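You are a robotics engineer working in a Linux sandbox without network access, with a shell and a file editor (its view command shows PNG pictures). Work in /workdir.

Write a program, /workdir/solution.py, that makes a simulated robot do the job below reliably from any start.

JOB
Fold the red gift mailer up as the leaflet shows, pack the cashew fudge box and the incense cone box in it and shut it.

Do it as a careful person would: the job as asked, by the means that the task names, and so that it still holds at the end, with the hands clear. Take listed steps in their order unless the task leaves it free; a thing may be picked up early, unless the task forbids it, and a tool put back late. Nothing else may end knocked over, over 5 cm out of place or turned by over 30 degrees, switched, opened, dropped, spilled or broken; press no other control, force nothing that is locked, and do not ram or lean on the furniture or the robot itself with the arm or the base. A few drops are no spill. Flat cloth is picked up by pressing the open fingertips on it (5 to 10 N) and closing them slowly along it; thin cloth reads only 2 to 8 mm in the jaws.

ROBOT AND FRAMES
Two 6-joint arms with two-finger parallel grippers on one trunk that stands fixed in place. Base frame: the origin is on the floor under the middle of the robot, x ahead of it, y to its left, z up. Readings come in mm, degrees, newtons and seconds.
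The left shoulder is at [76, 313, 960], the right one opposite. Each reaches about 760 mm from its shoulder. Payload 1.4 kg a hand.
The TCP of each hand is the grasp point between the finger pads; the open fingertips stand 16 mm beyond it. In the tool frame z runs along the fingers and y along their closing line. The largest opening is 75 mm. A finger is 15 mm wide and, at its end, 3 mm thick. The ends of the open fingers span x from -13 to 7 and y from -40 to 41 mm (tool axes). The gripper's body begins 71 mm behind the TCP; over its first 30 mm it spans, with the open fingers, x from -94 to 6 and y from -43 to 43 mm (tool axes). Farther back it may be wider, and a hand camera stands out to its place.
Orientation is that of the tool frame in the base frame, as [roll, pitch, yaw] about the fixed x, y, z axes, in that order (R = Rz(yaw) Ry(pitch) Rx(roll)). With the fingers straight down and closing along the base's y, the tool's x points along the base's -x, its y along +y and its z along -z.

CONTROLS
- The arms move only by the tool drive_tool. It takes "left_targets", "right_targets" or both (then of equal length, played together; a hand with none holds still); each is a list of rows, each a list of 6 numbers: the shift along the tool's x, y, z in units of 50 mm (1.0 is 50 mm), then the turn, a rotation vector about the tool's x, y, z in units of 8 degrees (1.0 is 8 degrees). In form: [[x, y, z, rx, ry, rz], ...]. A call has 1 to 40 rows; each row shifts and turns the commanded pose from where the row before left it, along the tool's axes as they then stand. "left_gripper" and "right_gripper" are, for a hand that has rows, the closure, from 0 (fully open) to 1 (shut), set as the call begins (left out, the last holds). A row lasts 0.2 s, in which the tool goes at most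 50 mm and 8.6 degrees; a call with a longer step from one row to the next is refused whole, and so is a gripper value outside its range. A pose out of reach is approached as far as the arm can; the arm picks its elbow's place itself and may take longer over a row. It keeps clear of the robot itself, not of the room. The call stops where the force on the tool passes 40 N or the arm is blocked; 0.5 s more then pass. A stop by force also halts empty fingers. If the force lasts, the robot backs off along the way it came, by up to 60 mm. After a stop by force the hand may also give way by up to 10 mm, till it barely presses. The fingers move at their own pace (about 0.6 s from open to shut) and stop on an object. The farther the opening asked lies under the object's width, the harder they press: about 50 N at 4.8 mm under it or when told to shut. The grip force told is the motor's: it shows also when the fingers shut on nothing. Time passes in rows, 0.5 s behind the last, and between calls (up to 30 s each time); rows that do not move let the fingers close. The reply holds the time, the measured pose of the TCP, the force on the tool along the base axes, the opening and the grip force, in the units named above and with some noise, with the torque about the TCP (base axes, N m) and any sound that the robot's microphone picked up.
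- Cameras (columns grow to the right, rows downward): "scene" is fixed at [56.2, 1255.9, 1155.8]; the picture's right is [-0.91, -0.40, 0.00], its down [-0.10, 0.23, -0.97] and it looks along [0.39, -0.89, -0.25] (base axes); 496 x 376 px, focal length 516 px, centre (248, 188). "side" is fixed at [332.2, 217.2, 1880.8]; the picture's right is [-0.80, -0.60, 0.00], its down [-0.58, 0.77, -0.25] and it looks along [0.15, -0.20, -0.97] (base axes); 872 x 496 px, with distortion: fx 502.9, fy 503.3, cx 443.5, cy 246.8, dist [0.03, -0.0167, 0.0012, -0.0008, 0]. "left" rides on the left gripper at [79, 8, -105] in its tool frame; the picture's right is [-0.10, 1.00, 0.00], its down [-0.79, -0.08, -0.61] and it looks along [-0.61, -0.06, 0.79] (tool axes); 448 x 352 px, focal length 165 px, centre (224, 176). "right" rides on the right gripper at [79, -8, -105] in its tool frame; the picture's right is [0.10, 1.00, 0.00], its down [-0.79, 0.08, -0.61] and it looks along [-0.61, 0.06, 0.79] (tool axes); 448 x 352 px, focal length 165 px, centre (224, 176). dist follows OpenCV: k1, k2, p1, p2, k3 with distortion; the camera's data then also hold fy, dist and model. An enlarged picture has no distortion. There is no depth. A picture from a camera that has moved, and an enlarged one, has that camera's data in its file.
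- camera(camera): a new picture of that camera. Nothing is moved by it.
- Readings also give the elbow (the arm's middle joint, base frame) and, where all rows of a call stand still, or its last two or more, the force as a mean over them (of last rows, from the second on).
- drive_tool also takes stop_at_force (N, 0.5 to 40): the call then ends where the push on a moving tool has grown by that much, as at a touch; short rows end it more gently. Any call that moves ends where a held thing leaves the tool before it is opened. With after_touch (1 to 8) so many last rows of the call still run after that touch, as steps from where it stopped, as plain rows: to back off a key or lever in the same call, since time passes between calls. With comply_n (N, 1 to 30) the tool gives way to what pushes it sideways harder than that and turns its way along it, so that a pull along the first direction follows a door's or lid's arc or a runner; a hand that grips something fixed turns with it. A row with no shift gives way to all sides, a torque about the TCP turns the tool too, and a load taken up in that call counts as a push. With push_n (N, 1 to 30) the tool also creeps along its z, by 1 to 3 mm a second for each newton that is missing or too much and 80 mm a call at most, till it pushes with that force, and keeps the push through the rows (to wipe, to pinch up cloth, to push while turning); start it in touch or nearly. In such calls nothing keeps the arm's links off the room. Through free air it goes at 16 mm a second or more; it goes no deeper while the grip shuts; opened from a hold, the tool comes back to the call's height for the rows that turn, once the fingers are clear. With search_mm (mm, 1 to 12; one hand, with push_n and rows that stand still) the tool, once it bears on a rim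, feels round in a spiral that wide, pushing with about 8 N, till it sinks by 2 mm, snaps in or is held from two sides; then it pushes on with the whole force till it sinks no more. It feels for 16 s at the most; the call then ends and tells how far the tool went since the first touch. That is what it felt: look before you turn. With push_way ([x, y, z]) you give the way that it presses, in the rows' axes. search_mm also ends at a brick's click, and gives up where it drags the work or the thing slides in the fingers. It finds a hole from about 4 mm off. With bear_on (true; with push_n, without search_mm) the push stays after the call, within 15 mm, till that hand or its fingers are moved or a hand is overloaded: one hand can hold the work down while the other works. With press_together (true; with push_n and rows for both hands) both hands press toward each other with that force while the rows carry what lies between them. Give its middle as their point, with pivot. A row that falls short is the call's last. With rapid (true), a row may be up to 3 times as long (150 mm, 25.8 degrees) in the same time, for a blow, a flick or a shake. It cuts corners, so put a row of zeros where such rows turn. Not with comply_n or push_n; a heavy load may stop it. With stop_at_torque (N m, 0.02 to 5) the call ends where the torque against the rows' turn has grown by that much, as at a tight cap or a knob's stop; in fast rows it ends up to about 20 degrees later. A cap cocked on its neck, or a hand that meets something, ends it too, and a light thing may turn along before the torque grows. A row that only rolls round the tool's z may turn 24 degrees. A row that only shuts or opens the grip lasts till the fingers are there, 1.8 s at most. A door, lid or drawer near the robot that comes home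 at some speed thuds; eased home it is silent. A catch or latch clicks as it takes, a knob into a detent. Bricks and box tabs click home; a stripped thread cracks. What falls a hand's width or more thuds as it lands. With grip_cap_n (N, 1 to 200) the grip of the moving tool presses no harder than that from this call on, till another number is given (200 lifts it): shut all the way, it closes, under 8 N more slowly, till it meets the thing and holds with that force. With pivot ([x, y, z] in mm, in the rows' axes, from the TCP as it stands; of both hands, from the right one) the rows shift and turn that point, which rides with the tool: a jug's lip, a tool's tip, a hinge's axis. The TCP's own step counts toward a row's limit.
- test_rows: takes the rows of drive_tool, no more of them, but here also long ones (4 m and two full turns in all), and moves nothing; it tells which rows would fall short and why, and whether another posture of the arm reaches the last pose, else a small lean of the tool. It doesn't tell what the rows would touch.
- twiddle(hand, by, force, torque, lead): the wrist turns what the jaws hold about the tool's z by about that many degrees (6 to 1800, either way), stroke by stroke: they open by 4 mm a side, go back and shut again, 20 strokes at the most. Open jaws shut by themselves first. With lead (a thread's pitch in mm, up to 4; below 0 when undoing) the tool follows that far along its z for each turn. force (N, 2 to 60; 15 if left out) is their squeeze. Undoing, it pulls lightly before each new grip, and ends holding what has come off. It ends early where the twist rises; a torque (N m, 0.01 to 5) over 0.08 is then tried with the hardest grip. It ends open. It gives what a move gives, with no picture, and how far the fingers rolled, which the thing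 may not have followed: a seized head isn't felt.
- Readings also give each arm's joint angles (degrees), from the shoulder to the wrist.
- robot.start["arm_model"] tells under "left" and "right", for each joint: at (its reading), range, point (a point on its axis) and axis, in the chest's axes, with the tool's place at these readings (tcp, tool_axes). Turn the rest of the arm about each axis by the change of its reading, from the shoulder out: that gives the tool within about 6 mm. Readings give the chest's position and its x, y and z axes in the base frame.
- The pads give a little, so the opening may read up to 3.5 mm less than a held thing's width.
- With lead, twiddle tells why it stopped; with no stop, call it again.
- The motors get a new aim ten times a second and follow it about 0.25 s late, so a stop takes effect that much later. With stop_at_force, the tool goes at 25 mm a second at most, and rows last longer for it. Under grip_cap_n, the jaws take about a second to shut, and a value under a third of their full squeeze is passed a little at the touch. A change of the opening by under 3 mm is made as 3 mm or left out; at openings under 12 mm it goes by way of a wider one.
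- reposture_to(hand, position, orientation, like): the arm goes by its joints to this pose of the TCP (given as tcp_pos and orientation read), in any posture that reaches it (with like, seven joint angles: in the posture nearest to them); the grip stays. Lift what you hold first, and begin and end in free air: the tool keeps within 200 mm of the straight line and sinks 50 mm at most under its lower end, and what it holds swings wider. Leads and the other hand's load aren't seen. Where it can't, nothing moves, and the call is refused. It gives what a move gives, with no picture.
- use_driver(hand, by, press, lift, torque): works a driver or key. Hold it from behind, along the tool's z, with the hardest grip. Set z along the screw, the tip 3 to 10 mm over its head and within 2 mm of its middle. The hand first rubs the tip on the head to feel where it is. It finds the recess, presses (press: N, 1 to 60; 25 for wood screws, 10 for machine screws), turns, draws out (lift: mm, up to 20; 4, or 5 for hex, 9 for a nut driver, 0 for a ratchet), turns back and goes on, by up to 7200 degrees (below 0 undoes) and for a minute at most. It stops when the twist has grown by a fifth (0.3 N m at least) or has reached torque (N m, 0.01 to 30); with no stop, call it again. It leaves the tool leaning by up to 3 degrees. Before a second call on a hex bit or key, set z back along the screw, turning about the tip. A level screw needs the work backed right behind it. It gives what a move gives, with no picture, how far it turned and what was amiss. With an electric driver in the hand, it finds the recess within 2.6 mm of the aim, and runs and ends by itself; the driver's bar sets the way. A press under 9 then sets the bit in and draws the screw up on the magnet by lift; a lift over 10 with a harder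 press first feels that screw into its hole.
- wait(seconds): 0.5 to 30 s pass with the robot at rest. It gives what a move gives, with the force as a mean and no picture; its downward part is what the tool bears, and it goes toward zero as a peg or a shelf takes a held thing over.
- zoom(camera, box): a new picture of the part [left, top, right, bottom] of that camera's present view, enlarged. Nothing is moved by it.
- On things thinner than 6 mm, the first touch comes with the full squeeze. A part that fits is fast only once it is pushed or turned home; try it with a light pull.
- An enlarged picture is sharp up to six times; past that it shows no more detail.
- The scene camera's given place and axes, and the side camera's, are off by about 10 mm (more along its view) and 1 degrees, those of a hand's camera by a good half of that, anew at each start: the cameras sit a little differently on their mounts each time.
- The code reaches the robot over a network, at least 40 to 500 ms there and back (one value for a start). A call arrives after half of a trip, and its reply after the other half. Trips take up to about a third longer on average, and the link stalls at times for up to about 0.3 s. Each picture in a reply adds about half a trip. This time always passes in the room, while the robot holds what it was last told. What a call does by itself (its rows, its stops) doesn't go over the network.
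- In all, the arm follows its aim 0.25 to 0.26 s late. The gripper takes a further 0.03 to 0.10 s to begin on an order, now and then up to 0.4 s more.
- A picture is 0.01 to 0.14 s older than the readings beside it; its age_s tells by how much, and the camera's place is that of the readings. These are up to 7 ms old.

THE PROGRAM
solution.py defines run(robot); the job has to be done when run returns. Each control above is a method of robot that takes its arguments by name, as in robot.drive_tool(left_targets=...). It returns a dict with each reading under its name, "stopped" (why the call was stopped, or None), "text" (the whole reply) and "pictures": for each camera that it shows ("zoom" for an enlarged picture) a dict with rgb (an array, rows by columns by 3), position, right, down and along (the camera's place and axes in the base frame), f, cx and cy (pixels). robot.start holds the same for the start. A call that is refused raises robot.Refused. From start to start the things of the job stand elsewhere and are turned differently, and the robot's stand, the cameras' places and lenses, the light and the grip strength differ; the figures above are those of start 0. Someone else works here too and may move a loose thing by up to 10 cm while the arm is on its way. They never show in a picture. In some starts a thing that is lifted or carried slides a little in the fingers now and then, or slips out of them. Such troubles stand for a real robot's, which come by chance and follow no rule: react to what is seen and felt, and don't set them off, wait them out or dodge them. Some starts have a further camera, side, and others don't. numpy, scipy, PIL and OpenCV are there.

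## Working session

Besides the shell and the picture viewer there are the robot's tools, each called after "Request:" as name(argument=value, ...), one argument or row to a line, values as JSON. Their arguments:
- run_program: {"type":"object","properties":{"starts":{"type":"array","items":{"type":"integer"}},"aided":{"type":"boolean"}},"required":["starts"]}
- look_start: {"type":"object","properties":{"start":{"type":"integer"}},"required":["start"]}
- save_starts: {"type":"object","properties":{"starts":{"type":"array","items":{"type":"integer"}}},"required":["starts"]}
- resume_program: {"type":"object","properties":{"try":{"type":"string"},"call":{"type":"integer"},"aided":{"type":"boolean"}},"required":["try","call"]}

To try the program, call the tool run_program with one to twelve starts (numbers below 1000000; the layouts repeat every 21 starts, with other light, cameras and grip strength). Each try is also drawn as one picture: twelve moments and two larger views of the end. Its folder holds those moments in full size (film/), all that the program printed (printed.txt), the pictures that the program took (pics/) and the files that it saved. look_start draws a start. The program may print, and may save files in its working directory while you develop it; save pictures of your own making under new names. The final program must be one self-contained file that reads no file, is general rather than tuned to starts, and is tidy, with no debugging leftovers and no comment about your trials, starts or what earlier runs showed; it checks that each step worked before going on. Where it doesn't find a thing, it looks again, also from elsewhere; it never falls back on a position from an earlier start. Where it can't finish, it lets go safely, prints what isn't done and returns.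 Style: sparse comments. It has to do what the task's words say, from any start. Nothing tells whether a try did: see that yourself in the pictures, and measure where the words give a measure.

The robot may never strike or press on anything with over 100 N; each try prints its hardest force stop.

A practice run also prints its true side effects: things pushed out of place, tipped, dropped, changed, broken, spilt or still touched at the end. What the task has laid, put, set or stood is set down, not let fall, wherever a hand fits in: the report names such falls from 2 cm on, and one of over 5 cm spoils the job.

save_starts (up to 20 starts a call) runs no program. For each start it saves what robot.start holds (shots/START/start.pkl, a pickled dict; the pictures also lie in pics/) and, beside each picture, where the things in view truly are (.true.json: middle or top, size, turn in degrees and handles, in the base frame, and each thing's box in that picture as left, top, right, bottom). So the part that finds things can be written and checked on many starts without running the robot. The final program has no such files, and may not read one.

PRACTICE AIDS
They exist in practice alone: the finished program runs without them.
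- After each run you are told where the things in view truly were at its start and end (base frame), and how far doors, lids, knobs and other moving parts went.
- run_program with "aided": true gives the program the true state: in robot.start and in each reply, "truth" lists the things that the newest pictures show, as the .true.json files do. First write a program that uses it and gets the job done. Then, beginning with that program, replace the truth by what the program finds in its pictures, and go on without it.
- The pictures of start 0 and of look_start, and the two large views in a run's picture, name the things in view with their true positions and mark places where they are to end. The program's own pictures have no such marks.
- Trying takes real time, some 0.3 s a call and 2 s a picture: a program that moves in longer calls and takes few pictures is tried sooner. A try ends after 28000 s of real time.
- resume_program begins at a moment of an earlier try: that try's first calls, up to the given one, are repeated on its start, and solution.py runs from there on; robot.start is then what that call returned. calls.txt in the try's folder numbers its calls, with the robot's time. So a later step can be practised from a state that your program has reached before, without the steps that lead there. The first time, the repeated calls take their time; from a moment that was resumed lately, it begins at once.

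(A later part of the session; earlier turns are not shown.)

Request:
run_program(
  starts=[218,221,222,224,229,230,217,210,212,213,227,228],
  aided=true,
)

```text
start 218: the program ran to its end; ended at 1256 s after 638 calls; force stops 0; side effects: none; picture: runs/085_start218/film.png
truly, at the start (base frame, mm): red gift mailer middle [449.0, 131.0, 741.0], turned -61.0 degrees; cashew fudge box middle [326.0, -264.0, 753.0], turned -93.0 degrees; red gift mailer inside top [452.0, 133.0, 743.0], turned -61.0 degrees; incense cone box middle [419.0, -266.0, 752.0], turned -88.0 degrees; red gift mailer left front ear middle [306.0, 197.0, 741.0], turned to -0.0 degrees (shut 90.0, open 0.0); red gift mailer left outer wall middle [382.0, 248.0, 741.0], turned to 0.0 degrees (shut 90.0, open 0.0); red gift mailer front wall middle [368.0, 85.0, 741.0], turned to 0.0 degrees (shut 90.0, open 0.0); red gift mailer left wall top middle [365.0, 279.0, 741.0], turned to 0.0 degrees (shut 90.0, open 0.0); red gift mailer left inner wall middle [348.0, 309.0, 741.0], turned to 0.0 degrees (shut 90.0, open 0.0); red gift mailer left back ear middle [466.0, 287.0, 741.0], turned to 0.0 degrees (shut 90.0, open 0.0); red gift mailer back wall middle [530.0, 177.0, 741.0], turned to -0.0 degrees (shut 90.0, open 0.0); gold gift tray middle [371.0, -265.0, 746.0], turned -91.0 degrees; red gift mailer right front ear middle [432.0, -25.0, 741.0], turned to -0.0 degrees (shut 90.0, open 0.0); red gift mailer right outer wall middle [515.0, 13.0, 741.0], turned to 0.0 degrees (shut 90.0, open 0.0); red gift mailer left lid wing middle [553.0, 323.0, 741.0], turned to 0.0 degrees (shut 90.0, open 0.0); red gift mailer lid middle [609.0, 222.0, 741.0],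 turned to -0.0 degrees (shut 90.0, open 0.0)
truly, at the end (base frame, mm): red gift mailer middle [432.0, 195.0, 741.0], turned -12.0 degrees; cashew fudge box middle [447.0, 223.0, 752.0], turned -11.0 degrees; incense cone box middle [437.0, 165.0, 751.0], turned 169.0 degrees; red gift mailer left wall top middle [334.0, 215.0, 805.0], turned to 80.6 degrees (shut 90.0, open 0.0); red gift mailer left lid wing middle [342.0, 214.0, 779.0], turned to 89.1 degrees (shut 90.0, open 0.0); red gift mailer left outer wall middle [331.0, 216.0, 773.0], turned to 89.6 degrees (shut 90.0, open 0.0); red gift mailer left inner wall middle [338.0, 215.0, 775.0], turned to 98.6 degrees (shut 90.0, open 0.0); red gift mailer left front ear middle [327.0, 182.0, 772.0], turned to 89.5 degrees (shut 90.0, open 0.0); red gift mailer lid middle [432.0, 195.0, 802.0], turned to 91.0 degrees (shut 90.0, open 0.0); gold gift tray middle [371.0, -265.0, 746.0], turned -91.0 degrees; red gift mailer back wall middle [444.0, 254.0, 773.0], turned to 91.2 degrees (shut 90.0, open 0.0); red gift mailer tuck flap middle [420.0, 137.0, 772.0], turned to 88.6 degrees (shut 90.0, open 0.0); red gift mailer front wall middle [419.0, 134.0, 773.0], turned to 89.2 degrees (shut 90.0, open 0.0); red gift mailer right wall top middle [530.0, 174.0, 805.0], turned to 81.4 degrees (shut 90.0, open 0.0); red gift mailer right lid wing middle [521.0, 177.0, 779.0], turned to 92.6 degrees (shut 90.0, open 0.0); red gift mailer right inner wall middle [526.0, 175.0, 775.0], turned to 97.8 degrees (shut 90.0, open 0.0)
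truly, parts that move: red gift mailer left front ear turns from 90 (shut) to 0 (open) degrees: -0 at the start, -47.8 to 163.7 on the way, 89.5 at the end; red gift mailer left outer wall turns from 90 (shut) to 0 (open) degrees: 0 at the start, 0 to 90.4 on the way, 89.6 at the end; red gift mailer front wall turns from 90 (shut) to 0 (open) degrees: 0 at the start, 0 to 154.9 on the way, 89.2 at the end; red gift mailer left wall top turns from 90 (shut) to 0 (open) degrees: 0 at the start, 0 to 99.2 on the way, 80.6 at the end; red gift mailer left inner wall turns from 90 (shut) to 0 (open) degrees: 0 at the start, 0 to 110.9 on the way, 98.6 at the end; red gift mailer left back ear turns from 90 (shut) to 0 (open) degrees: 0 at the start, -59.3 to 150.3 on the way, 89.6 at the end; red gift mailer back wall turns from 90 (shut) to 0 (open) degrees: -0 at the start, -0 to 155.9 on the way, 91.2 at the end; red gift mailer right front ear turns from 90 (shut) to 0 (open) degrees: -0 at the start, -47.8 to 157.9 on the way, 89.5 at the end

start 221: the program ran to its end; ended at 1330 s after 647 calls; force stops 0; side effects: none; picture: runs/085_start221/film.png
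truly, at the start (base frame, mm): red gift mailer middle [390.0, 39.0, 741.0], turned -13.0 degrees; cashew fudge box middle [333.0, -386.0, 753.0], turned -77.0 degrees; red gift mailer inside top [391.0, 43.0, 743.0], turned -13.0 degrees; incense cone box middle [423.0, -362.0, 752.0], turned -72.0 degrees; gold gift tray middle [377.0, -374.0, 746.0], turned -75.0 degrees; red gift mailer left lid wing middle [321.0, 246.0, 741.0], turned to 0.0 degrees (shut 90.0, open 0.0); red gift mailer tuck flap middle [453.0, 304.0, 741.0], turned to -0.0 degrees (shut 90.0, open 0.0); red gift mailer lid middle [433.0, 219.0, 741.0], turned to 0.0 degrees (shut 90.0, open 0.0); red gift mailer left back ear middle [287.0, 158.0, 741.0], turned to 0.0 degrees (shut 90.0, open 0.0); red gift mailer front wall middle [369.0, -51.0, 741.0], turned to 0.0 degrees (shut 90.0, open 0.0); red gift mailer right front ear middle [493.0, -79.0, 741.0], turned to -0.0 degrees (shut 90.0, open 0.0); red gift mailer back wall middle [412.0, 130.0, 741.0], turned to -0.0 degrees (shut 90.0, open 0.0); red gift mailer left front ear middle [245.0, -21.0, 741.0], turned to -0.0 degrees (shut 90.0, open 0.0); teal t-shirt middle [661.0, -452.0, 772.0], its own corners (two of the hem, then the upper outer ends) [[665.0, -531.0, 741.0], [657.0, -459.0, 741.0], [759.0, -403.0, 741.0], [584.0, -507.0, 741.0]], the middle of its top edge [683.0, -368.0, 745.0], 20% lying open; red gift mailer right lid wing middle [545.0, 193.0, 741.0], turned to 0.0 degrees (shut 90.0, open 0.0); red gift mailer left wall top middle [225.0, 78.0, 741.0], turned to -0.0 degrees (shut 90.0, open 0.0)
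truly, at the end (base frame, mm): red gift mailer middle [425.0, 196.0, 741.0], turned -10.0 degrees; cashew fudge box middle [448.0, 220.0, 752.0], turned 169.0 degrees; red gift mailer inside top [426.0, 200.0, 743.0], turned -10.0 degrees; incense cone box middle [429.0, 166.0, 751.0], turned 172.0 degrees; red gift mailer left wall top middle [327.0, 214.0, 805.0], turned to 80.7 degrees (shut 90.0, open 0.0); red gift mailer left back ear middle [333.0, 246.0, 771.0], turned to 89.6 degrees (shut 90.0, open 0.0); red gift mailer left lid wing middle [337.0, 212.0, 779.0], turned to 95.4 degrees (shut 90.0, open 0.0); red gift mailer left outer wall middle [324.0, 214.0, 773.0], turned to 89.6 degrees (shut 90.0, open 0.0); red gift mailer left inner wall middle [331.0, 213.0, 775.0], turned to 98.6 degrees (shut 90.0, open 0.0); red gift mailer left front ear middle [321.0, 180.0, 772.0], turned to 89.5 degrees (shut 90.0, open 0.0); red gift mailer lid middle [426.0, 197.0, 802.0], turned to 91.0 degrees (shut 90.0, open 0.0); red gift mailer back wall middle [436.0, 256.0, 773.0], turned to 91.2 degrees (shut 90.0, open 0.0); gold gift tray middle [376.0, -374.0, 746.0], turned -75.0 degrees; red gift mailer tuck flap middle [415.0, 138.0, 772.0], turned to 88.6 degrees (shut 90.0, open 0.0); red gift mailer front wall middle [415.0, 135.0, 773.0], turned to 89.2 degrees (shut 90.0, open 0.0); red gift mailer right wall top middle [524.0, 179.0, 805.0], turned to 80.8 degrees (shut 90.0, open 0.0)
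truly, parts that move: red gift mailer left lid wing turns from 90 (shut) to 0 (open) degrees: 0 at the start, 0 to 172 on the way, 95.4 at the end; red gift mailer tuck flap turns from 90 (shut) to 0 (open) degrees: -0 at the start, -1.6 to 121.9 on the way, 88.6 at the end; red gift mailer lid turns from 90 (shut) to 0 (open) degrees: 0 at the start, -6.5 to 91 on the way, 91 at the end; red gift mailer left back ear turns from 90 (shut) to 0 (open) degrees: 0 at the start, -74.9 to 153.4 on the way, 89.6 at the end; red gift mailer front wall turns from 90 (shut) to 0 (open) degrees: 0 at the start, 0 to 154.7 on the way, 89.2 at the end; red gift mailer right front ear turns from 90 (shut) to 0 (open) degrees: -0 at the start, -47.1 to 161.2 on the way, 89.5 at the end; red gift mailer back wall turns from 90 (shut) to 0 (open) degrees: -0 at the start, -0 to 162.6 on the way, 91.2 at the end; red gift mailer left front ear turns from 90 (shut) to 0 (open) degrees: -0 at the start, -47.1 to 166.2 on the way, 89.5 at the end

start 222: the program ran to its end; ended at 998 s after 588 calls; force stops 0; side effects: none; picture: runs/085_start222/film.png
truly, at the start (base frame, mm): red gift mailer middle [490.0, 243.0, 741.0], turned -59.0 degrees; cashew fudge box middle [441.0, -264.0, 753.0], turned 52.0 degrees; red gift mailer inside top [494.0, 245.0, 743.0], turned -59.0 degrees; incense cone box middle [365.0, -209.0, 752.0], turned 57.0 degrees; red gift mailer front wall middle [410.0, 196.0, 741.0], turned to 0.0 degrees (shut 90.0, open 0.0); red gift mailer right front ear middle [476.0, 86.0, 741.0], turned to -0.0 degrees (shut 90.0, open 0.0); red gift mailer left front ear middle [346.0, 306.0, 741.0], turned to -0.0 degrees (shut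 90.0, open 0.0); red gift mailer right outer wall middle [559.0, 126.0, 741.0], turned to 0.0 degrees (shut 90.0, open 0.0); red gift mailer left outer wall middle [422.0, 359.0, 741.0], turned to 0.0 degrees (shut 90.0, open 0.0); red gift mailer right wall top middle [576.0, 96.0, 741.0], turned to 0.0 degrees (shut 90.0, open 0.0); red gift mailer left wall top middle [404.0, 389.0, 741.0], turned to 0.0 degrees (shut 90.0, open 0.0); red gift mailer back wall middle [570.0, 290.0, 741.0], turned to -0.0 degrees (shut 90.0, open 0.0); red gift mailer right inner wall middle [594.0, 67.0, 741.0], turned to 0.0 degrees (shut 90.0, open 0.0); red gift mailer left inner wall middle [386.0, 419.0, 741.0], turned to 0.0 degrees (shut 90.0, open 0.0); gold gift tray middle [404.0, -237.0, 746.0], turned 54.0 degrees; red gift mailer right back ear middle [634.0, 180.0, 741.0], turned to 0.0 degrees (shut 90.0, open 0.0)
truly, at the end (base frame, mm): red gift mailer middle [425.0, 203.0, 741.0], turned -8.0 degrees; cashew fudge box middle [438.0, 233.0, 752.0], turned 173.0 degrees; incense cone box middle [431.0, 174.0, 751.0], turned 174.0 degrees; red gift mailer left wall top middle [326.0, 217.0, 805.0], turned to 81.0 degrees (shut 90.0, open 0.0); red gift mailer left back ear middle [331.0, 250.0, 771.0], turned to 89.6 degrees (shut 90.0, open 0.0); red gift mailer left lid wing middle [335.0, 216.0, 779.0], turned to 93.2 degrees (shut 90.0, open 0.0); red gift mailer left outer wall middle [323.0, 217.0, 773.0], turned to 89.6 degrees (shut 90.0, open 0.0); red gift mailer left inner wall middle [330.0, 216.0, 775.0], turned to 98.2 degrees (shut 90.0, open 0.0); red gift mailer left front ear middle [321.0, 183.0, 772.0], turned to 89.5 degrees (shut 90.0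, open 0.0); red gift mailer lid middle [425.0, 203.0, 802.0], turned to 91.0 degrees (shut 90.0, open 0.0); red gift mailer back wall middle [434.0, 263.0, 773.0], turned to 91.2 degrees (shut 90.0, open 0.0); gold gift tray middle [414.0, -236.0, 746.0], turned 54.0 degrees; red gift mailer tuck flap middle [417.0, 144.0, 772.0], turned to 88.6 degrees (shut 90.0, open 0.0); red gift mailer front wall middle [416.0, 141.0, 773.0], turned to 89.2 degrees (shut 90.0, open 0.0); red gift mailer right wall top middle [524.0, 188.0, 805.0], turned to 80.2 degrees (shut 90.0, open 0.0); red gift mailer right lid wing middle [515.0, 190.0, 779.0], turned to 93.4 degrees (shut 90.0, open 0.0)
truly, parts that move: red gift mailer front wall turns from 90 (shut) to 0 (open) degrees: 0 at the start, 0 to 152.8 on the way, 89.2 at the end; red gift mailer right front ear turns from 90 (shut) to 0 (open) degrees: -0 at the start, -47.6 to 161.9 on the way, 89.6 at the end; red gift mailer left front ear turns from 90 (shut) to 0 (open) degrees: -0 at the start, -47.6 to 168.6 on the way, 89.5 at the end; red gift mailer right outer wall turns from 90 (shut) to 0 (open) degrees: 0 at the start, 0 to 90.4 on the way, 89.6 at the end; red gift mailer left outer wall turns from 90 (shut) to 0 (open) degrees: 0 at the start, 0 to 90.4 on the way, 89.6 at the end; red gift mailer right wall top turns from 90 (shut) to 0 (open) degrees: 0 at the start, 0 to 98.4 on the way, 80.2 at the end; red gift mailer left wall top turns from 90 (shut) to 0 (open) degrees: 0 at the start, 0 to 99.3 on the way, 81 at the end; red gift mailer back wall turns from 90 (shut) to 0 (open) degrees: -0 at the start, -0 to 159.8 on the way, 91.2 at the end

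start 224: the program ran to its end; ended at 986 s after 588 calls; force stops 0; side effects: none; picture: runs/085_start224/film.png
truly, at the start (base frame, mm): red gift mailer middle [395.0, 202.0, 741.0], turned 0.0 degrees; cashew fudge box middle [389.0, -85.0, 753.0], turned 72.0 degrees; red gift mailer inside top [395.0, 206.0, 743.0], turned 0.0 degrees; incense cone box middle [300.0, -59.0, 752.0], turned 77.0 degrees; gold gift tray middle [346.0, -72.0, 746.0], turned 74.0 degrees; red gift mailer left outer wall middle [260.0, 203.0, 741.0], turned to -0.0 degrees (shut 90.0, open 0.0); red gift mailer left back ear middle [268.0, 294.0, 741.0], turned to 0.0 degrees (shut 90.0, open 0.0); red gift mailer back wall middle [395.0, 295.0, 741.0], turned to -0.0 degrees (shut 90.0, open 0.0); red gift mailer left wall top middle [225.0, 203.0, 741.0], turned to -0.0 degrees (shut 90.0, open 0.0); red gift mailer left front ear middle [267.0, 111.0, 741.0], turned to -0.0 degrees (shut 90.0, open 0.0); red gift mailer front wall middle [395.0, 109.0, 741.0], turned to 0.0 degrees (shut 90.0, open 0.0); red gift mailer left inner wall middle [191.0, 203.0, 741.0], turned to -0.0 degrees (shut 90.0, open 0.0); red gift mailer left lid wing middle [280.0, 388.0, 741.0], turned to 0.0 degrees (shut 90.0, open 0.0); red gift mailer lid middle [396.0, 387.0, 741.0], turned to 0.0 degrees (shut 90.0, open 0.0); red gift mailer right outer wall middle [530.0, 202.0, 741.0], turned to 0.0 degrees (shut 90.0, open 0.0); red gift mailer right back ear middle [523.0, 293.0, 741.0], turned to 0.0 degrees (shut 90.0, open 0.0)
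truly, at the end (base frame, mm): red gift mailer middle [437.0, 196.0, 741.0], turned -10.0 degrees; cashew fudge box middle [445.0, 226.0, 752.0], turned 170.0 degrees; red gift mailer inside top [437.0, 200.0, 743.0], turned -10.0 degrees; incense cone box middle [443.0, 168.0, 751.0], turned 171.0 degrees; red gift mailer left wall top middle [338.0, 213.0, 805.0], turned to 81.6 degrees (shut 90.0, open 0.0); red gift mailer left back ear middle [344.0, 246.0, 771.0], turned to 89.6 degrees (shut 90.0, open 0.0); red gift mailer left lid wing middle [347.0, 212.0, 779.0], turned to 92.0 degrees (shut 90.0, open 0.0); red gift mailer left outer wall middle [335.0, 214.0, 773.0], turned to 89.6 degrees (shut 90.0, open 0.0); red gift mailer left inner wall middle [342.0, 213.0, 774.0], turned to 97.6 degrees (shut 90.0, open 0.0); red gift mailer left front ear middle [332.0, 179.0, 772.0], turned to 89.5 degrees (shut 90.0, open 0.0); red gift mailer lid middle [437.0, 196.0, 802.0], turned to 91.0 degrees (shut 90.0, open 0.0); red gift mailer back wall middle [447.0, 256.0, 773.0], turned to 91.2 degrees (shut 90.0, open 0.0); red gift mailer tuck flap middle [427.0, 138.0, 772.0], turned to 88.6 degrees (shut 90.0, open 0.0); red gift mailer front wall middle [426.0, 135.0, 773.0], turned to 89.2 degrees (shut 90.0, open 0.0); gold gift tray middle [347.0, -72.0, 746.0], turned 74.0 degrees; red gift mailer right wall top middle [535.0, 179.0, 805.0], turned to 81.4 degrees (shut 90.0, open 0.0)
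truly, parts that move: red gift mailer left outer wall turns from 90 (shut) to 0 (open) degrees: -0 at the start, -0 to 90.4 on the way, 89.6 at the end; red gift mailer left back ear turns from 90 (shut) to 0 (open) degrees: 0 at the start, -62.9 to 152.3 on the way, 89.6 at the end; red gift mailer back wall turns from 90 (shut) to 0 (open) degrees: -0 at the start, -0 to 159.1 on the way, 91.2 at the end; red gift mailer left wall top turns from 90 (shut) to 0 (open) degrees: -0 at the start, -0 to 99.5 on the way, 81.6 at the end; red gift mailer left front ear turns from 90 (shut) to 0 (open) degrees: -0 at the start, -42 to 164.2 on the way, 89.5 at the end; red gift mailer front wall turns from 90 (shut) to 0 (open) degrees: 0 at the start, 0 to 151.5 on the way, 89.2 at the end; red gift mailer left inner wall turns from 90 (shut) to 0 (open) degrees: -0 at the start, -0 to 109.8 on the way, 97.6 at the end; red gift mailer left lid wing turns from 90 (shut) to 0 (open) degrees: 0 at the start, 0 to 170.5 on the way, 92 at the end

start 229: the program ran to its end; ended at 1098 s after 661 calls; force stops 0; side effects: none; picture: runs/085_start229/film.png
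truly, at the start (base frame, mm): red gift mailer middle [457.0, 232.0, 741.0], turned -95.0 degrees; cashew fudge box middle [426.0, -187.0, 753.0], turned 12.0 degrees; red gift mailer inside top [461.0, 232.0, 743.0], turned -95.0 degrees; incense cone box middle [404.0, -97.0, 752.0], turned 17.0 degrees; red gift mailer front wall middle [365.0, 240.0, 741.0], turned to 0.0 degrees (shut 90.0, open 0.0); red gift mailer right front ear middle [356.0, 113.0, 741.0], turned to -0.0 degrees (shut 90.0, open 0.0); red gift mailer left front ear middle [377.0, 367.0, 741.0], turned to -0.0 degrees (shut 90.0, open 0.0); red gift mailer right outer wall middle [446.0, 98.0, 741.0], turned to 0.0 degrees (shut 90.0, open 0.0); red gift mailer left outer wall middle [469.0, 367.0, 741.0], turned to 0.0 degrees (shut 90.0, open 0.0); red gift mailer right wall top middle [443.0, 63.0, 741.0], turned to 0.0 degrees (shut 90.0, open 0.0); red gift mailer left wall top middle [471.0, 401.0, 741.0], turned to 0.0 degrees (shut 90.0, open 0.0); red gift mailer back wall middle [550.0, 224.0, 741.0], turned to -0.0 degrees (shut 90.0, open 0.0); red gift mailer right inner wall middle [441.0, 29.0, 741.0], turned to 0.0 degrees (shut 90.0, open 0.0); gold gift tray middle [415.0, -143.0, 746.0], turned 14.0 degrees; red gift mailer left inner wall middle [474.0, 436.0, 741.0], turned to 0.0 degrees (shut 90.0, open 0.0); red gift mailer right back ear middle [538.0, 98.0, 741.0], turned to 0.0 degrees (shut 90.0, open 0.0)
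truly, at the end (base frame, mm): red gift mailer middle [418.0, 199.0, 741.0], turned -10.0 degrees; cashew fudge box middle [436.0, 229.0, 752.0], turned 170.0 degrees; red gift mailer inside top [419.0, 203.0, 743.0], turned -10.0 degrees; incense cone box middle [430.0, 171.0, 751.0], turned 173.0 degrees; red gift mailer left wall top middle [319.0, 216.0, 805.0], turned to 81.5 degrees (shut 90.0, open 0.0); red gift mailer left back ear middle [325.0, 249.0, 771.0], turned to 89.6 degrees (shut 90.0, open 0.0); red gift mailer left lid wing middle [329.0, 215.0, 779.0], turned to 94.0 degrees (shut 90.0, open 0.0); red gift mailer left outer wall middle [316.0, 217.0, 773.0], turned to 89.6 degrees (shut 90.0, open 0.0); red gift mailer left inner wall middle [323.0, 215.0, 775.0], turned to 97.8 degrees (shut 90.0, open 0.0); red gift mailer left front ear middle [313.0, 182.0, 772.0], turned to 89.5 degrees (shut 90.0, open 0.0); red gift mailer lid middle [418.0, 199.0, 802.0], turned to 91.0 degrees (shut 90.0, open 0.0); red gift mailer back wall middle [428.0, 259.0, 773.0], turned to 91.2 degrees (shut 90.0, open 0.0); red gift mailer tuck flap middle [408.0, 141.0, 772.0], turned to 88.6 degrees (shut 90.0, open 0.0); red gift mailer front wall middle [407.0, 138.0, 773.0], turned to 89.2 degrees (shut 90.0, open 0.0); red gift mailer right wall top middle [517.0, 182.0, 805.0], turned to 80.1 degrees (shut 90.0, open 0.0); gold gift tray middle [415.0, -143.0, 746.0], turned 14.0 degrees
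truly, parts that move: red gift mailer front wall turns from 90 (shut) to 0 (open) degrees: 0 at the start, 0 to 154.3 on the way, 89.2 at the end; red gift mailer right front ear turns from 90 (shut) to 0 (open) degrees: -0 at the start, -46.5 to 156 on the way, 89.6 at the end; red gift mailer left front ear turns from 90 (shut) to 0 (open) degrees: -0 at the start, -46.5 to 169.7 on the way, 89.5 at the end; red gift mailer right outer wall turns from 90 (shut) to 0 (open) degrees: 0 at the start, 0 to 90.4 on the way, 89.6 at the end; red gift mailer left outer wall turns from 90 (shut) to 0 (open) degrees: 0 at the start, 0 to 90.4 on the way, 89.6 at the end; red gift mailer right wall top turns from 90 (shut) to 0 (open) degrees: 0 at the start, 0 to 99.3 on the way, 80.1 at the end; red gift mailer left wall top turns from 90 (shut) to 0 (open) degrees: 0 at the start, 0 to 99.4 on the way, 81.5 at the end; red gift mailer back wall turns from 90 (shut) to 0 (open) degrees: -0 at the start, -0 to 161.8 on the way, 91.2 at the end

start 230: the program ran to its end; ended at 1143 s after 633 calls; force stops 0; side effects: none; picture: runs/085_start230/film.png
truly, at the start (base frame, mm): red gift mailer middle [474.0, 186.0, 741.0], turned -21.0 degrees; cashew fudge box middle [513.0, -137.0, 753.0], turned 164.0 degrees; red gift mailer inside top [476.0, 190.0, 743.0], turned -21.0 degrees; incense cone box middle [491.0, -228.0, 752.0], turned 169.0 degrees; red gift mailer left lid wing middle [435.0, 401.0, 741.0], turned to 0.0 degrees (shut 90.0, open 0.0); red gift mailer left back ear middle [389.0, 318.0, 741.0], turned to 0.0 degrees (shut 90.0, open 0.0); red gift mailer left inner wall middle [284.0, 261.0, 741.0], turned to 0.0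 degrees (shut 90.0, open 0.0); red gift mailer tuck flap middle [574.0, 440.0, 741.0], turned to -0.0 degrees (shut 90.0, open 0.0); red gift mailer left wall top middle [316.0, 248.0, 741.0], turned to 0.0 degrees (shut 90.0, open 0.0); red gift mailer lid middle [542.0, 358.0, 741.0], turned to 0.0 degrees (shut 90.0, open 0.0); red gift mailer left outer wall middle [349.0, 236.0, 741.0], turned to 0.0 degrees (shut 90.0, open 0.0); red gift mailer back wall middle [508.0, 273.0, 741.0], turned to -0.0 degrees (shut 90.0, open 0.0); gold gift tray middle [502.0, -181.0, 746.0], turned 166.0 degrees
truly, at the end (base frame, mm): red gift mailer middle [423.0, 196.0, 741.0], turned -10.0 degrees; cashew fudge box middle [448.0, 224.0, 752.0], turned -12.0 degrees; red gift mailer inside top [424.0, 200.0, 743.0], turned -10.0 degrees; incense cone box middle [428.0, 167.0, 751.0], turned -9.0 degrees; red gift mailer left wall top middle [324.0, 214.0, 805.0], turned to 81.8 degrees (shut 90.0, open 0.0); red gift mailer left back ear middle [330.0, 247.0, 771.0], turned to 89.6 degrees (shut 90.0, open 0.0); red gift mailer left lid wing middle [335.0, 212.0, 779.0], turned to 95.1 degrees (shut 90.0, open 0.0); red gift mailer left outer wall middle [321.0, 214.0, 773.0], turned to 89.6 degrees (shut 90.0, open 0.0); red gift mailer left inner wall middle [328.0, 213.0, 774.0], turned to 97.4 degrees (shut 90.0, open 0.0); red gift mailer left front ear middle [319.0, 180.0, 772.0], turned to 89.5 degrees (shut 90.0, open 0.0); red gift mailer lid middle [423.0, 197.0, 802.0], turned to 91.0 degrees (shut 90.0, open 0.0); red gift mailer back wall middle [434.0, 256.0, 773.0], turned to 91.2 degrees (shut 90.0, open 0.0); red gift mailer tuck flap middle [413.0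, 138.0, 772.0], turned to 88.6 degrees (shut 90.0, open 0.0); red gift mailer front wall middle [412.0, 135.0, 773.0], turned to 89.2 degrees (shut 90.0, open 0.0); red gift mailer right wall top middle [522.0, 179.0, 805.0], turned to 81.1 degrees (shut 90.0, open 0.0); red gift mailer right lid wing middle [513.0, 181.0, 779.0], turned to 91.3 degrees (shut 90.0, open 0.0)
truly, parts that move: red gift mailer left lid wing turns from 90 (shut) to 0 (open) degrees: 0 at the start, 0 to 172 on the way, 95.1 at the end; red gift mailer left back ear turns from 90 (shut) to 0 (open) degrees: 0 at the start, -66.7 to 160.6 on the way, 89.6 at the end; red gift mailer left inner wall turns from 90 (shut) to 0 (open) degrees: 0 at the start, 0 to 109.3 on the way, 97.4 at the end; red gift mailer tuck flap turns from 90 (shut) to 0 (open) degrees: -0 at the start, -1.4 to 122.8 on the way, 88.6 at the end; red gift mailer left wall top turns from 90 (shut) to 0 (open) degrees: 0 at the start, 0 to 99.4 on the way, 81.8 at the end; red gift mailer lid turns from 90 (shut) to 0 (open) degrees: 0 at the start, -5.3 to 91 on the way, 91 at the end; red gift mailer left outer wall turns from 90 (shut) to 0 (open) degrees: 0 at the start, 0 to 90.4 on the way, 89.6 at the end; red gift mailer back wall turns from 90 (shut) to 0 (open) degrees: -0 at the start, -0 to 159.3 on the way, 91.2 at the end

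start 217: the program ran to its end; ended at 1190 s after 582 calls; force stops 0; side effects: none; picture: runs/085_start217/film.png
truly, at the start (base frame, mm): red gift mailer middle [498.0, 224.0, 741.0], turned -60.0 degrees; cashew fudge box middle [391.0, -28.0, 753.0], turned 169.0 degrees; red gift mailer inside top [502.0, 226.0, 743.0], turned -60.0 degrees; incense cone box middle [376.0, -120.0, 752.0], turned 174.0 degrees; red gift mailer left front ear middle [355.0, 288.0, 741.0], turned to -0.0 degrees (shut 90.0, open 0.0); red gift mailer front wall middle [418.0, 177.0, 741.0], turned to 0.0 degrees (shut 90.0, open 0.0); red gift mailer left outer wall middle [431.0, 341.0, 741.0], turned to 0.0 degrees (shut 90.0, open 0.0); red gift mailer left wall top middle [413.0, 371.0, 741.0], turned to 0.0 degrees (shut 90.0, open 0.0); red gift mailer left inner wall middle [396.0, 400.0, 741.0], turned to 0.0 degrees (shut 90.0, open 0.0); red gift mailer left back ear middle [514.0, 380.0, 741.0], turned to 0.0 degrees (shut 90.0, open 0.0); red gift mailer back wall middle [579.0, 270.0, 741.0], turned to -0.0 degrees (shut 90.0, open 0.0); red gift mailer right front ear middle [483.0, 67.0, 741.0], turned to -0.0 degrees (shut 90.0, open 0.0); red gift mailer right outer wall middle [566.0, 107.0, 741.0], turned to 0.0 degrees (shut 90.0, open 0.0); red gift mailer left lid wing middle [601.0, 416.0, 741.0], turned to 0.0 degrees (shut 90.0, open 0.0); red gift mailer right wall top middle [583.0, 77.0, 741.0], turned to 0.0 degrees (shut 90.0, open 0.0); red gift mailer right back ear middle [641.0, 159.0, 741.0], turned to 0.0 degrees (shut 90.0, open 0.0)
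truly, at the end (base frame, mm): red gift mailer middle [428.0, 200.0, 741.0], turned -12.0 degrees; cashew fudge box middle [442.0, 230.0, 752.0], turned -11.0 degrees; red gift mailer inside top [428.0, 204.0, 743.0], turned -12.0 degrees; incense cone box middle [434.0, 171.0, 751.0], turned -9.0 degrees; red gift mailer left wall top middle [330.0, 220.0, 805.0], turned to 80.6 degrees (shut 90.0, open 0.0); red gift mailer left back ear middle [336.0, 253.0, 771.0], turned to 89.6 degrees (shut 90.0, open 0.0); red gift mailer left lid wing middle [340.0, 218.0, 779.0], turned to 95.1 degrees (shut 90.0, open 0.0); red gift mailer left outer wall middle [326.0, 221.0, 773.0], turned to 89.6 degrees (shut 90.0, open 0.0); red gift mailer left inner wall middle [333.0, 219.0, 775.0], turned to 98.7 degrees (shut 90.0, open 0.0); red gift mailer left front ear middle [323.0, 186.0, 772.0], turned to 89.5 degrees (shut 90.0, open 0.0); red gift mailer lid middle [428.0, 200.0, 802.0], turned to 91.0 degrees (shut 90.0, open 0.0); red gift mailer back wall middle [440.0, 259.0, 773.0], turned to 91.2 degrees (shut 90.0, open 0.0); red gift mailer tuck flap middle [416.0, 142.0, 772.0], turned to 88.6 degrees (shut 90.0, open 0.0); red gift mailer front wall middle [415.0, 139.0, 773.0], turned to 89.2 degrees (shut 90.0, open 0.0); red gift mailer right wall top middle [526.0, 180.0, 805.0], turned to 85.7 degrees (shut 90.0, open 0.0); red gift mailer right lid wing middle [517.0, 182.0, 779.0], turned to 93.2 degrees (shut 90.0, open 0.0)
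truly, parts that move: red gift mailer left front ear turns from 90 (shut) to 0 (open) degrees: -0 at the start, -44.8 to 170.9 on the way, 89.5 at the end; red gift mailer front wall turns from 90 (shut) to 0 (open) degrees: 0 at the start, 0 to 152.6 on the way, 89.2 at the end; red gift mailer left outer wall turns from 90 (shut) to 0 (open) degrees: 0 at the start, 0 to 90.4 on the way, 89.6 at the end; red gift mailer left wall top turns from 90 (shut) to 0 (open) degrees: 0 at the start, 0 to 99.6 on the way, 80.6 at the end; red gift mailer left inner wall turns from 90 (shut) to 0 (open) degrees: 0 at the start, 0 to 111 on the way, 98.7 at the end; red gift mailer left back ear turns from 90 (shut) to 0 (open) degrees: 0 at the start, -64.2 to 156.8 on the way, 89.6 at the end; red gift mailer back wall turns from 90 (shut) to 0 (open) degrees: -0 at the start, -0 to 160.2 on the way, 91.2 at the end; red gift mailer right front ear turns from 90 (shut) to 0 (open) degrees: -0 at the start, -44.8 to 164.2 on the way, 89.5 at the end

start 210: the program ran to its end; ended at 1202 s after 615 calls; force stops 0; side effects: none; picture: runs/085_start210/film.png
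truly, at the start (base frame, mm): red gift mailer middle [498.0, 226.0, 741.0], turned -86.0 degrees; cashew fudge box middle [460.0, -269.0, 753.0], turned -88.0 degrees; red gift mailer inside top [502.0, 226.0, 743.0], turned -86.0 degrees; incense cone box middle [553.0, -263.0, 752.0], turned -83.0 degrees; red gift mailer left front ear middle [398.0, 348.0, 741.0], turned to -0.0 degrees (shut 90.0, open 0.0); red gift mailer left inner wall middle [485.0, 430.0, 741.0], turned to 0.0 degrees (shut 90.0, open 0.0); red gift mailer left wall top middle [487.0, 396.0, 741.0], turned to 0.0 degrees (shut 90.0, open 0.0); red gift mailer left outer wall middle [489.0, 361.0, 741.0], turned to 0.0 degrees (shut 90.0, open 0.0); gold gift tray middle [505.0, -266.0, 746.0], turned -86.0 degrees; red gift mailer front wall middle [405.0, 220.0, 741.0], turned to 0.0 degrees (shut 90.0, open 0.0); red gift mailer left back ear middle [581.0, 359.0, 741.0], turned to 0.0 degrees (shut 90.0, open 0.0)
truly, at the end (base frame, mm): red gift mailer middle [437.0, 199.0, 741.0], turned -11.0 degrees; cashew fudge box middle [449.0, 228.0, 752.0], turned 171.0 degrees; red gift mailer inside top [438.0, 202.0, 743.0], turned -11.0 degrees; incense cone box middle [447.0, 169.0, 751.0], turned 170.0 degrees; red gift mailer left wall top middle [339.0, 218.0, 805.0], turned to 80.6 degrees (shut 90.0, open 0.0); red gift mailer left back ear middle [346.0, 251.0, 771.0], turned to 89.6 degrees (shut 90.0, open 0.0); red gift mailer left lid wing middle [349.0, 216.0, 779.0], turned to 95.1 degrees (shut 90.0, open 0.0); red gift mailer left outer wall middle [336.0, 219.0, 773.0], turned to 89.6 degrees (shut 90.0, open 0.0); red gift mailer left inner wall middle [343.0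, 218.0, 775.0], turned to 98.6 degrees (shut 90.0, open 0.0); red gift mailer left front ear middle [332.0, 185.0, 772.0], turned to 89.5 degrees (shut 90.0, open 0.0); red gift mailer lid middle [437.0, 199.0, 802.0], turned to 91.0 degrees (shut 90.0, open 0.0); red gift mailer back wall middle [449.0, 258.0, 773.0], turned to 91.2 degrees (shut 90.0, open 0.0); red gift mailer tuck flap middle [426.0, 141.0, 772.0], turned to 88.6 degrees (shut 90.0, open 0.0); red gift mailer front wall middle [425.0, 138.0, 773.0], turned to 89.2 degrees (shut 90.0, open 0.0); red gift mailer right wall top middle [536.0, 179.0, 805.0], turned to 81.4 degrees (shut 90.0, open 0.0); gold gift tray middle [505.0, -266.0, 746.0], turned -86.0 degrees
truly, parts that move: red gift mailer left front ear turns from 90 (shut) to 0 (open) degrees: -0 at the start, -35.7 to 165.4 on the way, 89.5 at the end; red gift mailer left inner wall turns from 90 (shut) to 0 (open) degrees: 0 at the start, 0 to 107.2 on the way, 98.6 at the end; red gift mailer left wall top turns from 90 (shut) to 0 (open) degrees: 0 at the start, -0.1 to 99.5 on the way, 80.6 at the end; red gift mailer left outer wall turns from 90 (shut) to 0 (open) degrees: 0 at the start, 0 to 90.4 on the way, 89.6 at the end; red gift mailer front wall turns from 90 (shut) to 0 (open) degrees: 0 at the start, 0 to 151.2 on the way, 89.2 at the end; red gift mailer left back ear turns from 90 (shut) to 0 (open) degrees: 0 at the start, -63 to 153.7 on the way, 89.6 at the end; red gift mailer right front ear turns from 90 (shut) to 0 (open) degrees: -0 at the start, -35.7 to 164.2 on the way, 89.5 at the end; red gift mailer right outer wall turns from 90 (shut) to 0 (open) degrees: 0 at the start, 0 to 90.4 on the way, 89.6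 at the end

start 212: the program ran to its end; ended at 915 s after 506 calls; force stops 0; side effects: none; picture: runs/085_start212/film.png
truly, at the start (base frame, mm): red gift mailer middle [480.0, 270.0, 741.0], turned 43.0 degrees; cashew fudge box middle [402.0, -98.0, 753.0], turned -134.0 degrees; red gift mailer inside top [477.0, 273.0, 743.0], turned 43.0 degrees; incense cone box middle [471.0, -160.0, 752.0], turned -129.0 degrees; red gift mailer left back ear middle [324.0, 251.0, 741.0], turned to 0.0 degrees (shut 90.0, open 0.0); red gift mailer left outer wall middle [380.0, 178.0, 741.0], turned to 0.0 degrees (shut 90.0, open 0.0); red gift mailer left lid wing middle [269.0, 328.0, 741.0], turned to 0.0 degrees (shut 90.0, open 0.0); red gift mailer left wall top middle [355.0, 155.0, 741.0], turned to 0.0 degrees (shut 90.0, open 0.0); red gift mailer left inner wall middle [330.0, 132.0, 741.0], turned to 0.0 degrees (shut 90.0, open 0.0); red gift mailer back wall middle [417.0, 338.0, 741.0], turned to -0.0 degrees (shut 90.0, open 0.0); red gift mailer lid middle [355.0, 406.0, 741.0], turned to 0.0 degrees (shut 90.0, open 0.0); red gift mailer left front ear middle [448.0, 116.0, 741.0], turned to -0.0 degrees (shut 90.0, open 0.0); red gift mailer tuck flap middle [295.0, 470.0, 741.0], turned to -0.0 degrees (shut 90.0, open 0.0); red gift mailer front wall middle [543.0, 202.0, 741.0], turned to 0.0 degrees (shut 90.0, open 0.0); red gift mailer right back ear middle [511.0, 424.0, 741.0], turned to 0.0 degrees (shut 90.0, open 0.0); gold gift tray middle [435.0, -128.0, 746.0], turned -132.0 degrees
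truly, at the end (base frame, mm): red gift mailer middle [409.0, 192.0, 741.0], turned -91.0 degrees; cashew fudge box middle [438.0, -75.0, 753.0], turned -134.0 degrees; red gift mailer inside top [413.0, 191.0, 743.0], turned -91.0 degrees; incense cone box middle [487.0, -151.0, 752.0], turned -129.0 degrees; red gift mailer tuck flap middle [502.0, 189.0, 950.0], turned to 0.1 degrees (shut 90.0, open 0.0); red gift mailer left lid wing middle [491.0, 305.0, 864.0], turned to 0.0 degrees (shut 90.0, open 0.0); red gift mailer left front ear middle [377.0, 293.0, 772.0], turned to 87.3 degrees (shut 90.0, open 0.0); red gift mailer front wall middle [347.0, 193.0, 773.0], turned to 89.8 degrees (shut 90.0, open 0.0); red gift mailer lid middle [489.0, 190.0, 863.0], turned to -0.3 degrees (shut 90.0, open 0.0); red gift mailer left back ear middle [450.0, 294.0, 775.0], turned to 83.5 degrees (shut 90.0, open 0.0); red gift mailer left outer wall middle [411.0, 326.0, 742.0], turned to 0.6 degrees (shut 90.0, open 0.0); red gift mailer left wall top middle [412.0, 361.0, 742.0], turned to 1.1 degrees (shut 90.0, open 0.0); red gift mailer left inner wall middle [413.0, 396.0, 744.0], turned to 0.9 degrees (shut 90.0, open 0.0); red gift mailer right front ear middle [372.0, 90.0, 772.0], turned to 84.4 degrees (shut 90.0, open 0.0); red gift mailer back wall middle [475.0, 190.0, 773.0], turned to 81.4 degrees (shut 90.0, open 0.0); red gift mailer right lid wing middle [486.0, 74.0, 864.0], turned to 0.0 degrees (shut 90.0, open 0.0)
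truly, parts that move: red gift mailer left back ear turns from 90 (shut) to 0 (open) degrees: 0 at the start, -59.8 to 161.3 on the way, 83.5 at the end; red gift mailer left outer wall turns from 90 (shut) to 0 (open) degrees: 0 at the start, 0 to 5.4 on the way, 0.6 at the end; red gift mailer left lid wing turns from 90 (shut) to 0 (open) degrees: 0 at the start, 0 to 0.1 on the way, 0 at the end; red gift mailer left wall top turns from 90 (shut) to 0 (open) degrees: 0 at the start, -0.1 to 1.4 on the way, 1.1 at the end; red gift mailer left inner wall turns from 90 (shut) to 0 (open) degrees: 0 at the start, 0 to 1 on the way, 0.9 at the end; red gift mailer back wall turns from 90 (shut) to 0 (open) degrees: -0 at the start, -0 to 155.3 on the way, 81.4 at the end; red gift mailer lid turns from 90 (shut) to 0 (open) degrees: 0 at the start, -1.5 to 12.3 on the way, -0.3 at the end; red gift mailer left front ear turns from 90 (shut) to 0 (open) degrees: -0 at the start, -41 to 166.8 on the way, 87.3 at the end

start 213: the program ran to its end; ended at 1064 s after 626 calls; force stops 0; side effects: none; picture: runs/085_start213/film.png
truly, at the start (base frame, mm): red gift mailer middle [487.0, 167.0, 741.0], turned -61.0 degrees; cashew fudge box middle [421.0, -309.0, 753.0], turned -107.0 degrees; red gift mailer inside top [490.0, 169.0, 743.0], turned -61.0 degrees; incense cone box middle [510.0, -334.0, 752.0], turned -102.0 degrees; red gift mailer left inner wall middle [388.0, 346.0, 741.0], turned to 0.0 degrees (shut 90.0, open 0.0); red gift mailer left wall top middle [405.0, 316.0, 741.0], turned to 0.0 degrees (shut 90.0, open 0.0); red gift mailer left outer wall middle [422.0, 285.0, 741.0], turned to 0.0 degrees (shut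 90.0, open 0.0); red gift mailer left back ear middle [506.0, 322.0, 741.0], turned to 0.0 degrees (shut 90.0, open 0.0); red gift mailer left front ear middle [345.0, 234.0, 741.0], turned to -0.0 degrees (shut 90.0, open 0.0); gold gift tray middle [464.0, -321.0, 746.0], turned -105.0 degrees; red gift mailer left lid wing middle [594.0, 357.0, 741.0], turned to 0.0 degrees (shut 90.0, open 0.0); red gift mailer back wall middle [568.0, 211.0, 741.0], turned to -0.0 degrees (shut 90.0, open 0.0); red gift mailer front wall middle [405.0, 122.0, 741.0], turned to 0.0 degrees (shut 90.0, open 0.0)
truly, at the end (base frame, mm): red gift mailer middle [427.0, 197.0, 741.0], turned -11.0 degrees; cashew fudge box middle [440.0, 225.0, 752.0], turned -10.0 degrees; red gift mailer inside top [427.0, 201.0, 743.0], turned -11.0 degrees; incense cone box middle [430.0, 168.0, 751.0], turned 171.0 degrees; red gift mailer left wall top middle [328.0, 216.0, 805.0], turned to 80.8 degrees (shut 90.0, open 0.0); red gift mailer left back ear middle [334.0, 249.0, 771.0], turned to 89.6 degrees (shut 90.0, open 0.0); red gift mailer left lid wing middle [337.0, 214.0, 779.0], turned to 91.0 degrees (shut 90.0, open 0.0); red gift mailer left outer wall middle [325.0, 216.0, 773.0], turned to 89.6 degrees (shut 90.0, open 0.0); red gift mailer left inner wall middle [332.0, 215.0, 775.0], turned to 98.5 degrees (shut 90.0, open 0.0); red gift mailer left front ear middle [322.0, 182.0, 772.0], turned to 89.5 degrees (shut 90.0, open 0.0); red gift mailer lid middle [427.0, 198.0, 802.0], turned to 91.0 degrees (shut 90.0, open 0.0); red gift mailer back wall middle [438.0, 257.0, 773.0], turned to 91.2 degrees (shut 90.0, open 0.0); red gift mailer tuck flap middle [416.0,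 140.0, 772.0], turned to 88.6 degrees (shut 90.0, open 0.0); red gift mailer front wall middle [415.0, 137.0, 773.0], turned to 89.2 degrees (shut 90.0, open 0.0); gold gift tray middle [463.0, -321.0, 746.0], turned -106.0 degrees; red gift mailer right wall top middle [525.0, 179.0, 805.0], turned to 80.6 degrees (shut 90.0, open 0.0)
truly, parts that move: red gift mailer left inner wall turns from 90 (shut) to 0 (open) degrees: 0 at the start, 0 to 106.8 on the way, 98.5 at the end; red gift mailer left wall top turns from 90 (shut) to 0 (open) degrees: 0 at the start, 0 to 99.4 on the way, 80.8 at the end; red gift mailer left outer wall turns from 90 (shut) to 0 (open) degrees: 0 at the start, 0 to 90.4 on the way, 89.6 at the end; red gift mailer left back ear turns from 90 (shut) to 0 (open) degrees: 0 at the start, -65.6 to 155.5 on the way, 89.6 at the end; red gift mailer left front ear turns from 90 (shut) to 0 (open) degrees: -0 at the start, -38.7 to 169.9 on the way, 89.5 at the end; red gift mailer left lid wing turns from 90 (shut) to 0 (open) degrees: 0 at the start, 0 to 170.2 on the way, 91 at the end; red gift mailer back wall turns from 90 (shut) to 0 (open) degrees: -0 at the start, -0 to 158.6 on the way, 91.2 at the end; red gift mailer front wall turns from 90 (shut) to 0 (open) degrees: 0 at the start, 0 to 152.2 on the way, 89.2 at the end

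start 227: the program ran to its end; ended at 1232 s after 601 calls; force stops 0; side effects: none; picture: runs/085_start227/film.png
truly, at the start (base frame, mm): red gift mailer middle [481.0, 208.0, 741.0], turned 26.0 degrees; cashew fudge box middle [409.0, -124.0, 753.0], turned -176.0 degrees; red gift mailer inside top [480.0, 212.0, 743.0], turned 26.0 degrees; incense cone box middle [418.0, -217.0, 752.0], turned -171.0 degrees; gold gift tray middle [413.0, -169.0, 746.0], turned -174.0 degrees; red gift mailer left front ear middle [406.0, 70.0, 741.0], turned to -0.0 degrees (shut 90.0, open 0.0); red gift mailer left inner wall middle [297.0, 120.0, 741.0], turned to 0.0 degrees (shut 90.0, open 0.0); red gift mailer tuck flap middle [364.0, 454.0, 741.0], turned to -0.0 degrees (shut 90.0, open 0.0); red gift mailer left wall top middle [328.0, 135.0, 741.0], turned to 0.0 degrees (shut 90.0, open 0.0); red gift mailer left lid wing middle [297.0, 325.0, 741.0], turned to 0.0 degrees (shut 90.0, open 0.0); red gift mailer left outer wall middle [360.0, 150.0, 741.0], turned to 0.0 degrees (shut 90.0, open 0.0); red gift mailer lid middle [402.0, 374.0, 741.0], turned to 0.0 degrees (shut 90.0, open 0.0); red gift mailer front wall middle [522.0, 124.0, 741.0], turned to 0.0 degrees (shut 90.0, open 0.0); red gift mailer left back ear middle [327.0, 236.0, 741.0], turned to 0.0 degrees (shut 90.0, open 0.0); red gift mailer right lid wing middle [505.0, 425.0, 741.0], turned to 0.0 degrees (shut 90.0, open 0.0); red gift mailer back wall middle [441.0, 292.0, 741.0], turned to -0.0 degrees (shut 90.0, open 0.0)
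truly, at the end (base frame, mm): red gift mailer middle [440.0, 195.0, 741.0], turned -10.0 degrees; cashew fudge box middle [452.0, 223.0, 752.0], turned -11.0 degrees; red gift mailer inside top [441.0, 199.0, 743.0], turned -10.0 degrees; incense cone box middle [448.0, 165.0, 751.0], turned -8.0 degrees; red gift mailer left wall top middle [341.0, 212.0, 805.0], turned to 81.3 degrees (shut 90.0, open 0.0); red gift mailer left back ear middle [347.0, 245.0, 771.0], turned to 89.6 degrees (shut 90.0, open 0.0); red gift mailer left lid wing middle [351.0, 210.0, 779.0], turned to 93.4 degrees (shut 90.0, open 0.0); red gift mailer left outer wall middle [338.0, 212.0, 773.0], turned to 89.6 degrees (shut 90.0, open 0.0); red gift mailer left inner wall middle [345.0, 211.0, 775.0], turned to 98.0 degrees (shut 90.0, open 0.0); red gift mailer left front ear middle [335.0, 178.0, 772.0], turned to 89.5 degrees (shut 90.0, open 0.0); red gift mailer lid middle [440.0, 195.0, 802.0], turned to 91.0 degrees (shut 90.0, open 0.0); red gift mailer back wall middle [450.0, 255.0, 773.0], turned to 91.2 degrees (shut 90.0, open 0.0); red gift mailer tuck flap middle [430.0, 137.0, 772.0], turned to 88.6 degrees (shut 90.0, open 0.0); red gift mailer front wall middle [429.0, 134.0, 773.0], turned to 89.2 degrees (shut 90.0, open 0.0); gold gift tray middle [413.0, -169.0, 746.0], turned -174.0 degrees; red gift mailer right wall top middle [539.0, 178.0, 805.0], turned to 82.1 degrees (shut 90.0, open 0.0)
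truly, parts that move: red gift mailer left front ear turns from 90 (shut) to 0 (open) degrees: -0 at the start, -26.3 to 168.8 on the way, 89.5 at the end; red gift mailer left inner wall turns from 90 (shut) to 0 (open) degrees: 0 at the start, 0 to 106.9 on the way, 98 at the end; red gift mailer tuck flap turns from 90 (shut) to 0 (open) degrees: -0 at the start, -0.8 to 122.4 on the way, 88.6 at the end; red gift mailer left wall top turns from 90 (shut) to 0 (open) degrees: 0 at the start, 0 to 99.1 on the way, 81.3 at the end; red gift mailer left lid wing turns from 90 (shut) to 0 (open) degrees: 0 at the start, 0 to 172 on the way, 93.4 at the end; red gift mailer left outer wall turns from 90 (shut) to 0 (open) degrees: 0 at the start, 0 to 90.4 on the way, 89.6 at the end; red gift mailer lid turns from 90 (shut) to 0 (open) degrees: 0 at the start, -6.5 to 91 on the way, 91 at the end; red gift mailer front wall turns from 90 (shut) to 0 (open) degrees: 0 at the start, 0 to 148.4 on the way, 89.2 at the end
find the blank: the blank has been moved

start 228: the program ran to its end; ended at 1314 s after 646 calls; force stops 1, the hardest at 40 N; side effects: none; picture: runs/085_start228/film.png
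truly, at the start (base frame, mm): red gift mailer middle [437.0, 127.0, 741.0], turned -124.0 degrees; cashew fudge box middle [348.0, -270.0, 753.0], turned -88.0 degrees; red gift mailer inside top [441.0, 124.0, 743.0], turned -124.0 degrees; incense cone box middle [440.0, -263.0, 752.0], turned -83.0 degrees; red gift mailer right front ear middle [290.0, 71.0, 741.0], turned to -0.0 degrees (shut 90.0, open 0.0); red gift mailer front wall middle [360.0, 178.0, 741.0], turned to 0.0 degrees (shut 90.0, open 0.0); red gift mailer right outer wall middle [363.0, 14.0, 741.0], turned to 0.0 degrees (shut 90.0, open 0.0); red gift mailer right wall top middle [343.0, -15.0, 741.0], turned to 0.0 degrees (shut 90.0, open 0.0); red gift mailer right inner wall middle [324.0, -43.0, 741.0], turned to 0.0 degrees (shut 90.0, open 0.0); red gift mailer right back ear middle [443.0, -30.0, 741.0], turned to 0.0 degrees (shut 90.0, open 0.0); red gift mailer left front ear middle [431.0, 283.0, 741.0], turned to -0.0 degrees (shut 90.0, open 0.0); red gift mailer back wall middle [515.0, 75.0, 741.0], turned to -0.0 degrees (shut 90.0, open 0.0); red gift mailer left outer wall middle [512.0, 239.0, 741.0], turned to 0.0 degrees (shut 90.0, open 0.0); gold gift tray middle [392.0, -267.0, 746.0], turned -86.0 degrees; red gift mailer left wall top middle [531.0, 268.0, 741.0], turned to 0.0 degrees (shut 90.0, open 0.0); red gift mailer left back ear middle [584.0, 182.0, 741.0], turned to 0.0 degrees (shut 90.0, open 0.0)
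truly, at the end (base frame, mm): red gift mailer middle [439.0, 196.0, 741.0], turned -11.0 degrees; cashew fudge box middle [448.0, 225.0, 752.0], turned 171.0 degrees; red gift mailer inside top [440.0, 200.0, 743.0], turned -11.0 degrees; incense cone box middle [439.0, 167.0, 751.0], turned 171.0 degrees; red gift mailer left wall top middle [340.0, 215.0, 805.0], turned to 81.0 degrees (shut 90.0, open 0.0); red gift mailer left back ear middle [347.0, 247.0, 771.0], turned to 89.6 degrees (shut 90.0, open 0.0); red gift mailer left lid wing middle [350.0, 213.0, 779.0], turned to 94.6 degrees (shut 90.0, open 0.0); red gift mailer left outer wall middle [337.0, 215.0, 773.0], turned to 89.6 degrees (shut 90.0, open 0.0); red gift mailer left inner wall middle [344.0, 214.0, 775.0], turned to 98.3 degrees (shut 90.0, open 0.0); red gift mailer left front ear middle [334.0, 181.0, 772.0], turned to 89.5 degrees (shut 90.0, open 0.0); red gift mailer lid middle [439.0, 196.0, 802.0], turned to 91.0 degrees (shut 90.0, open 0.0); gold gift tray middle [393.0, -267.0, 746.0], turned -86.0 degrees; red gift mailer back wall middle [450.0, 256.0, 773.0], turned to 91.2 degrees (shut 90.0, open 0.0); red gift mailer tuck flap middle [428.0, 138.0, 772.0], turned to 88.6 degrees (shut 90.0, open 0.0); red gift mailer front wall middle [428.0, 135.0, 773.0], turned to 89.2 degrees (shut 90.0, open 0.0); red gift mailer right wall top middle [537.0, 178.0, 805.0], turned to 80.5 degrees (shut 90.0, open 0.0)
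truly, parts that move: red gift mailer right front ear turns from 90 (shut) to 0 (open) degrees: -0 at the start, -52.1 to 161.7 on the way, 89.6 at the end; red gift mailer front wall turns from 90 (shut) to 0 (open) degrees: 0 at the start, 0 to 153.2 on the way, 89.2 at the end; red gift mailer right outer wall turns from 90 (shut) to 0 (open) degrees: 0 at the start, 0 to 90.4 on the way, 89.6 at the end; red gift mailer right wall top turns from 90 (shut) to 0 (open) degrees: 0 at the start, -0.1 to 99.3 on the way, 80.5 at the end; red gift mailer right inner wall turns from 90 (shut) to 0 (open) degrees: 0 at the start, 0 to 105.7 on the way, 98.8 at the end; red gift mailer right back ear turns from 90 (shut) to 0 (open) degrees: 0 at the start, -62.1 to 149.6 on the way, 89.6 at the end; red gift mailer left front ear turns from 90 (shut) to 0 (open) degrees: -0 at the start, -52.1 to 168.2 on the way, 89.5 at the end; red gift mailer back wall turns from 90 (shut) to 0 (open) degrees: -0 at the start, -0 to 155.7 on the way, 91.2 at the end
fold the back left ear in: an arm stopped in row 3 (left hand): the force on the tool passed its limit at 40 N (the readings are from after the stop); the commanded pose is now the measured one
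```

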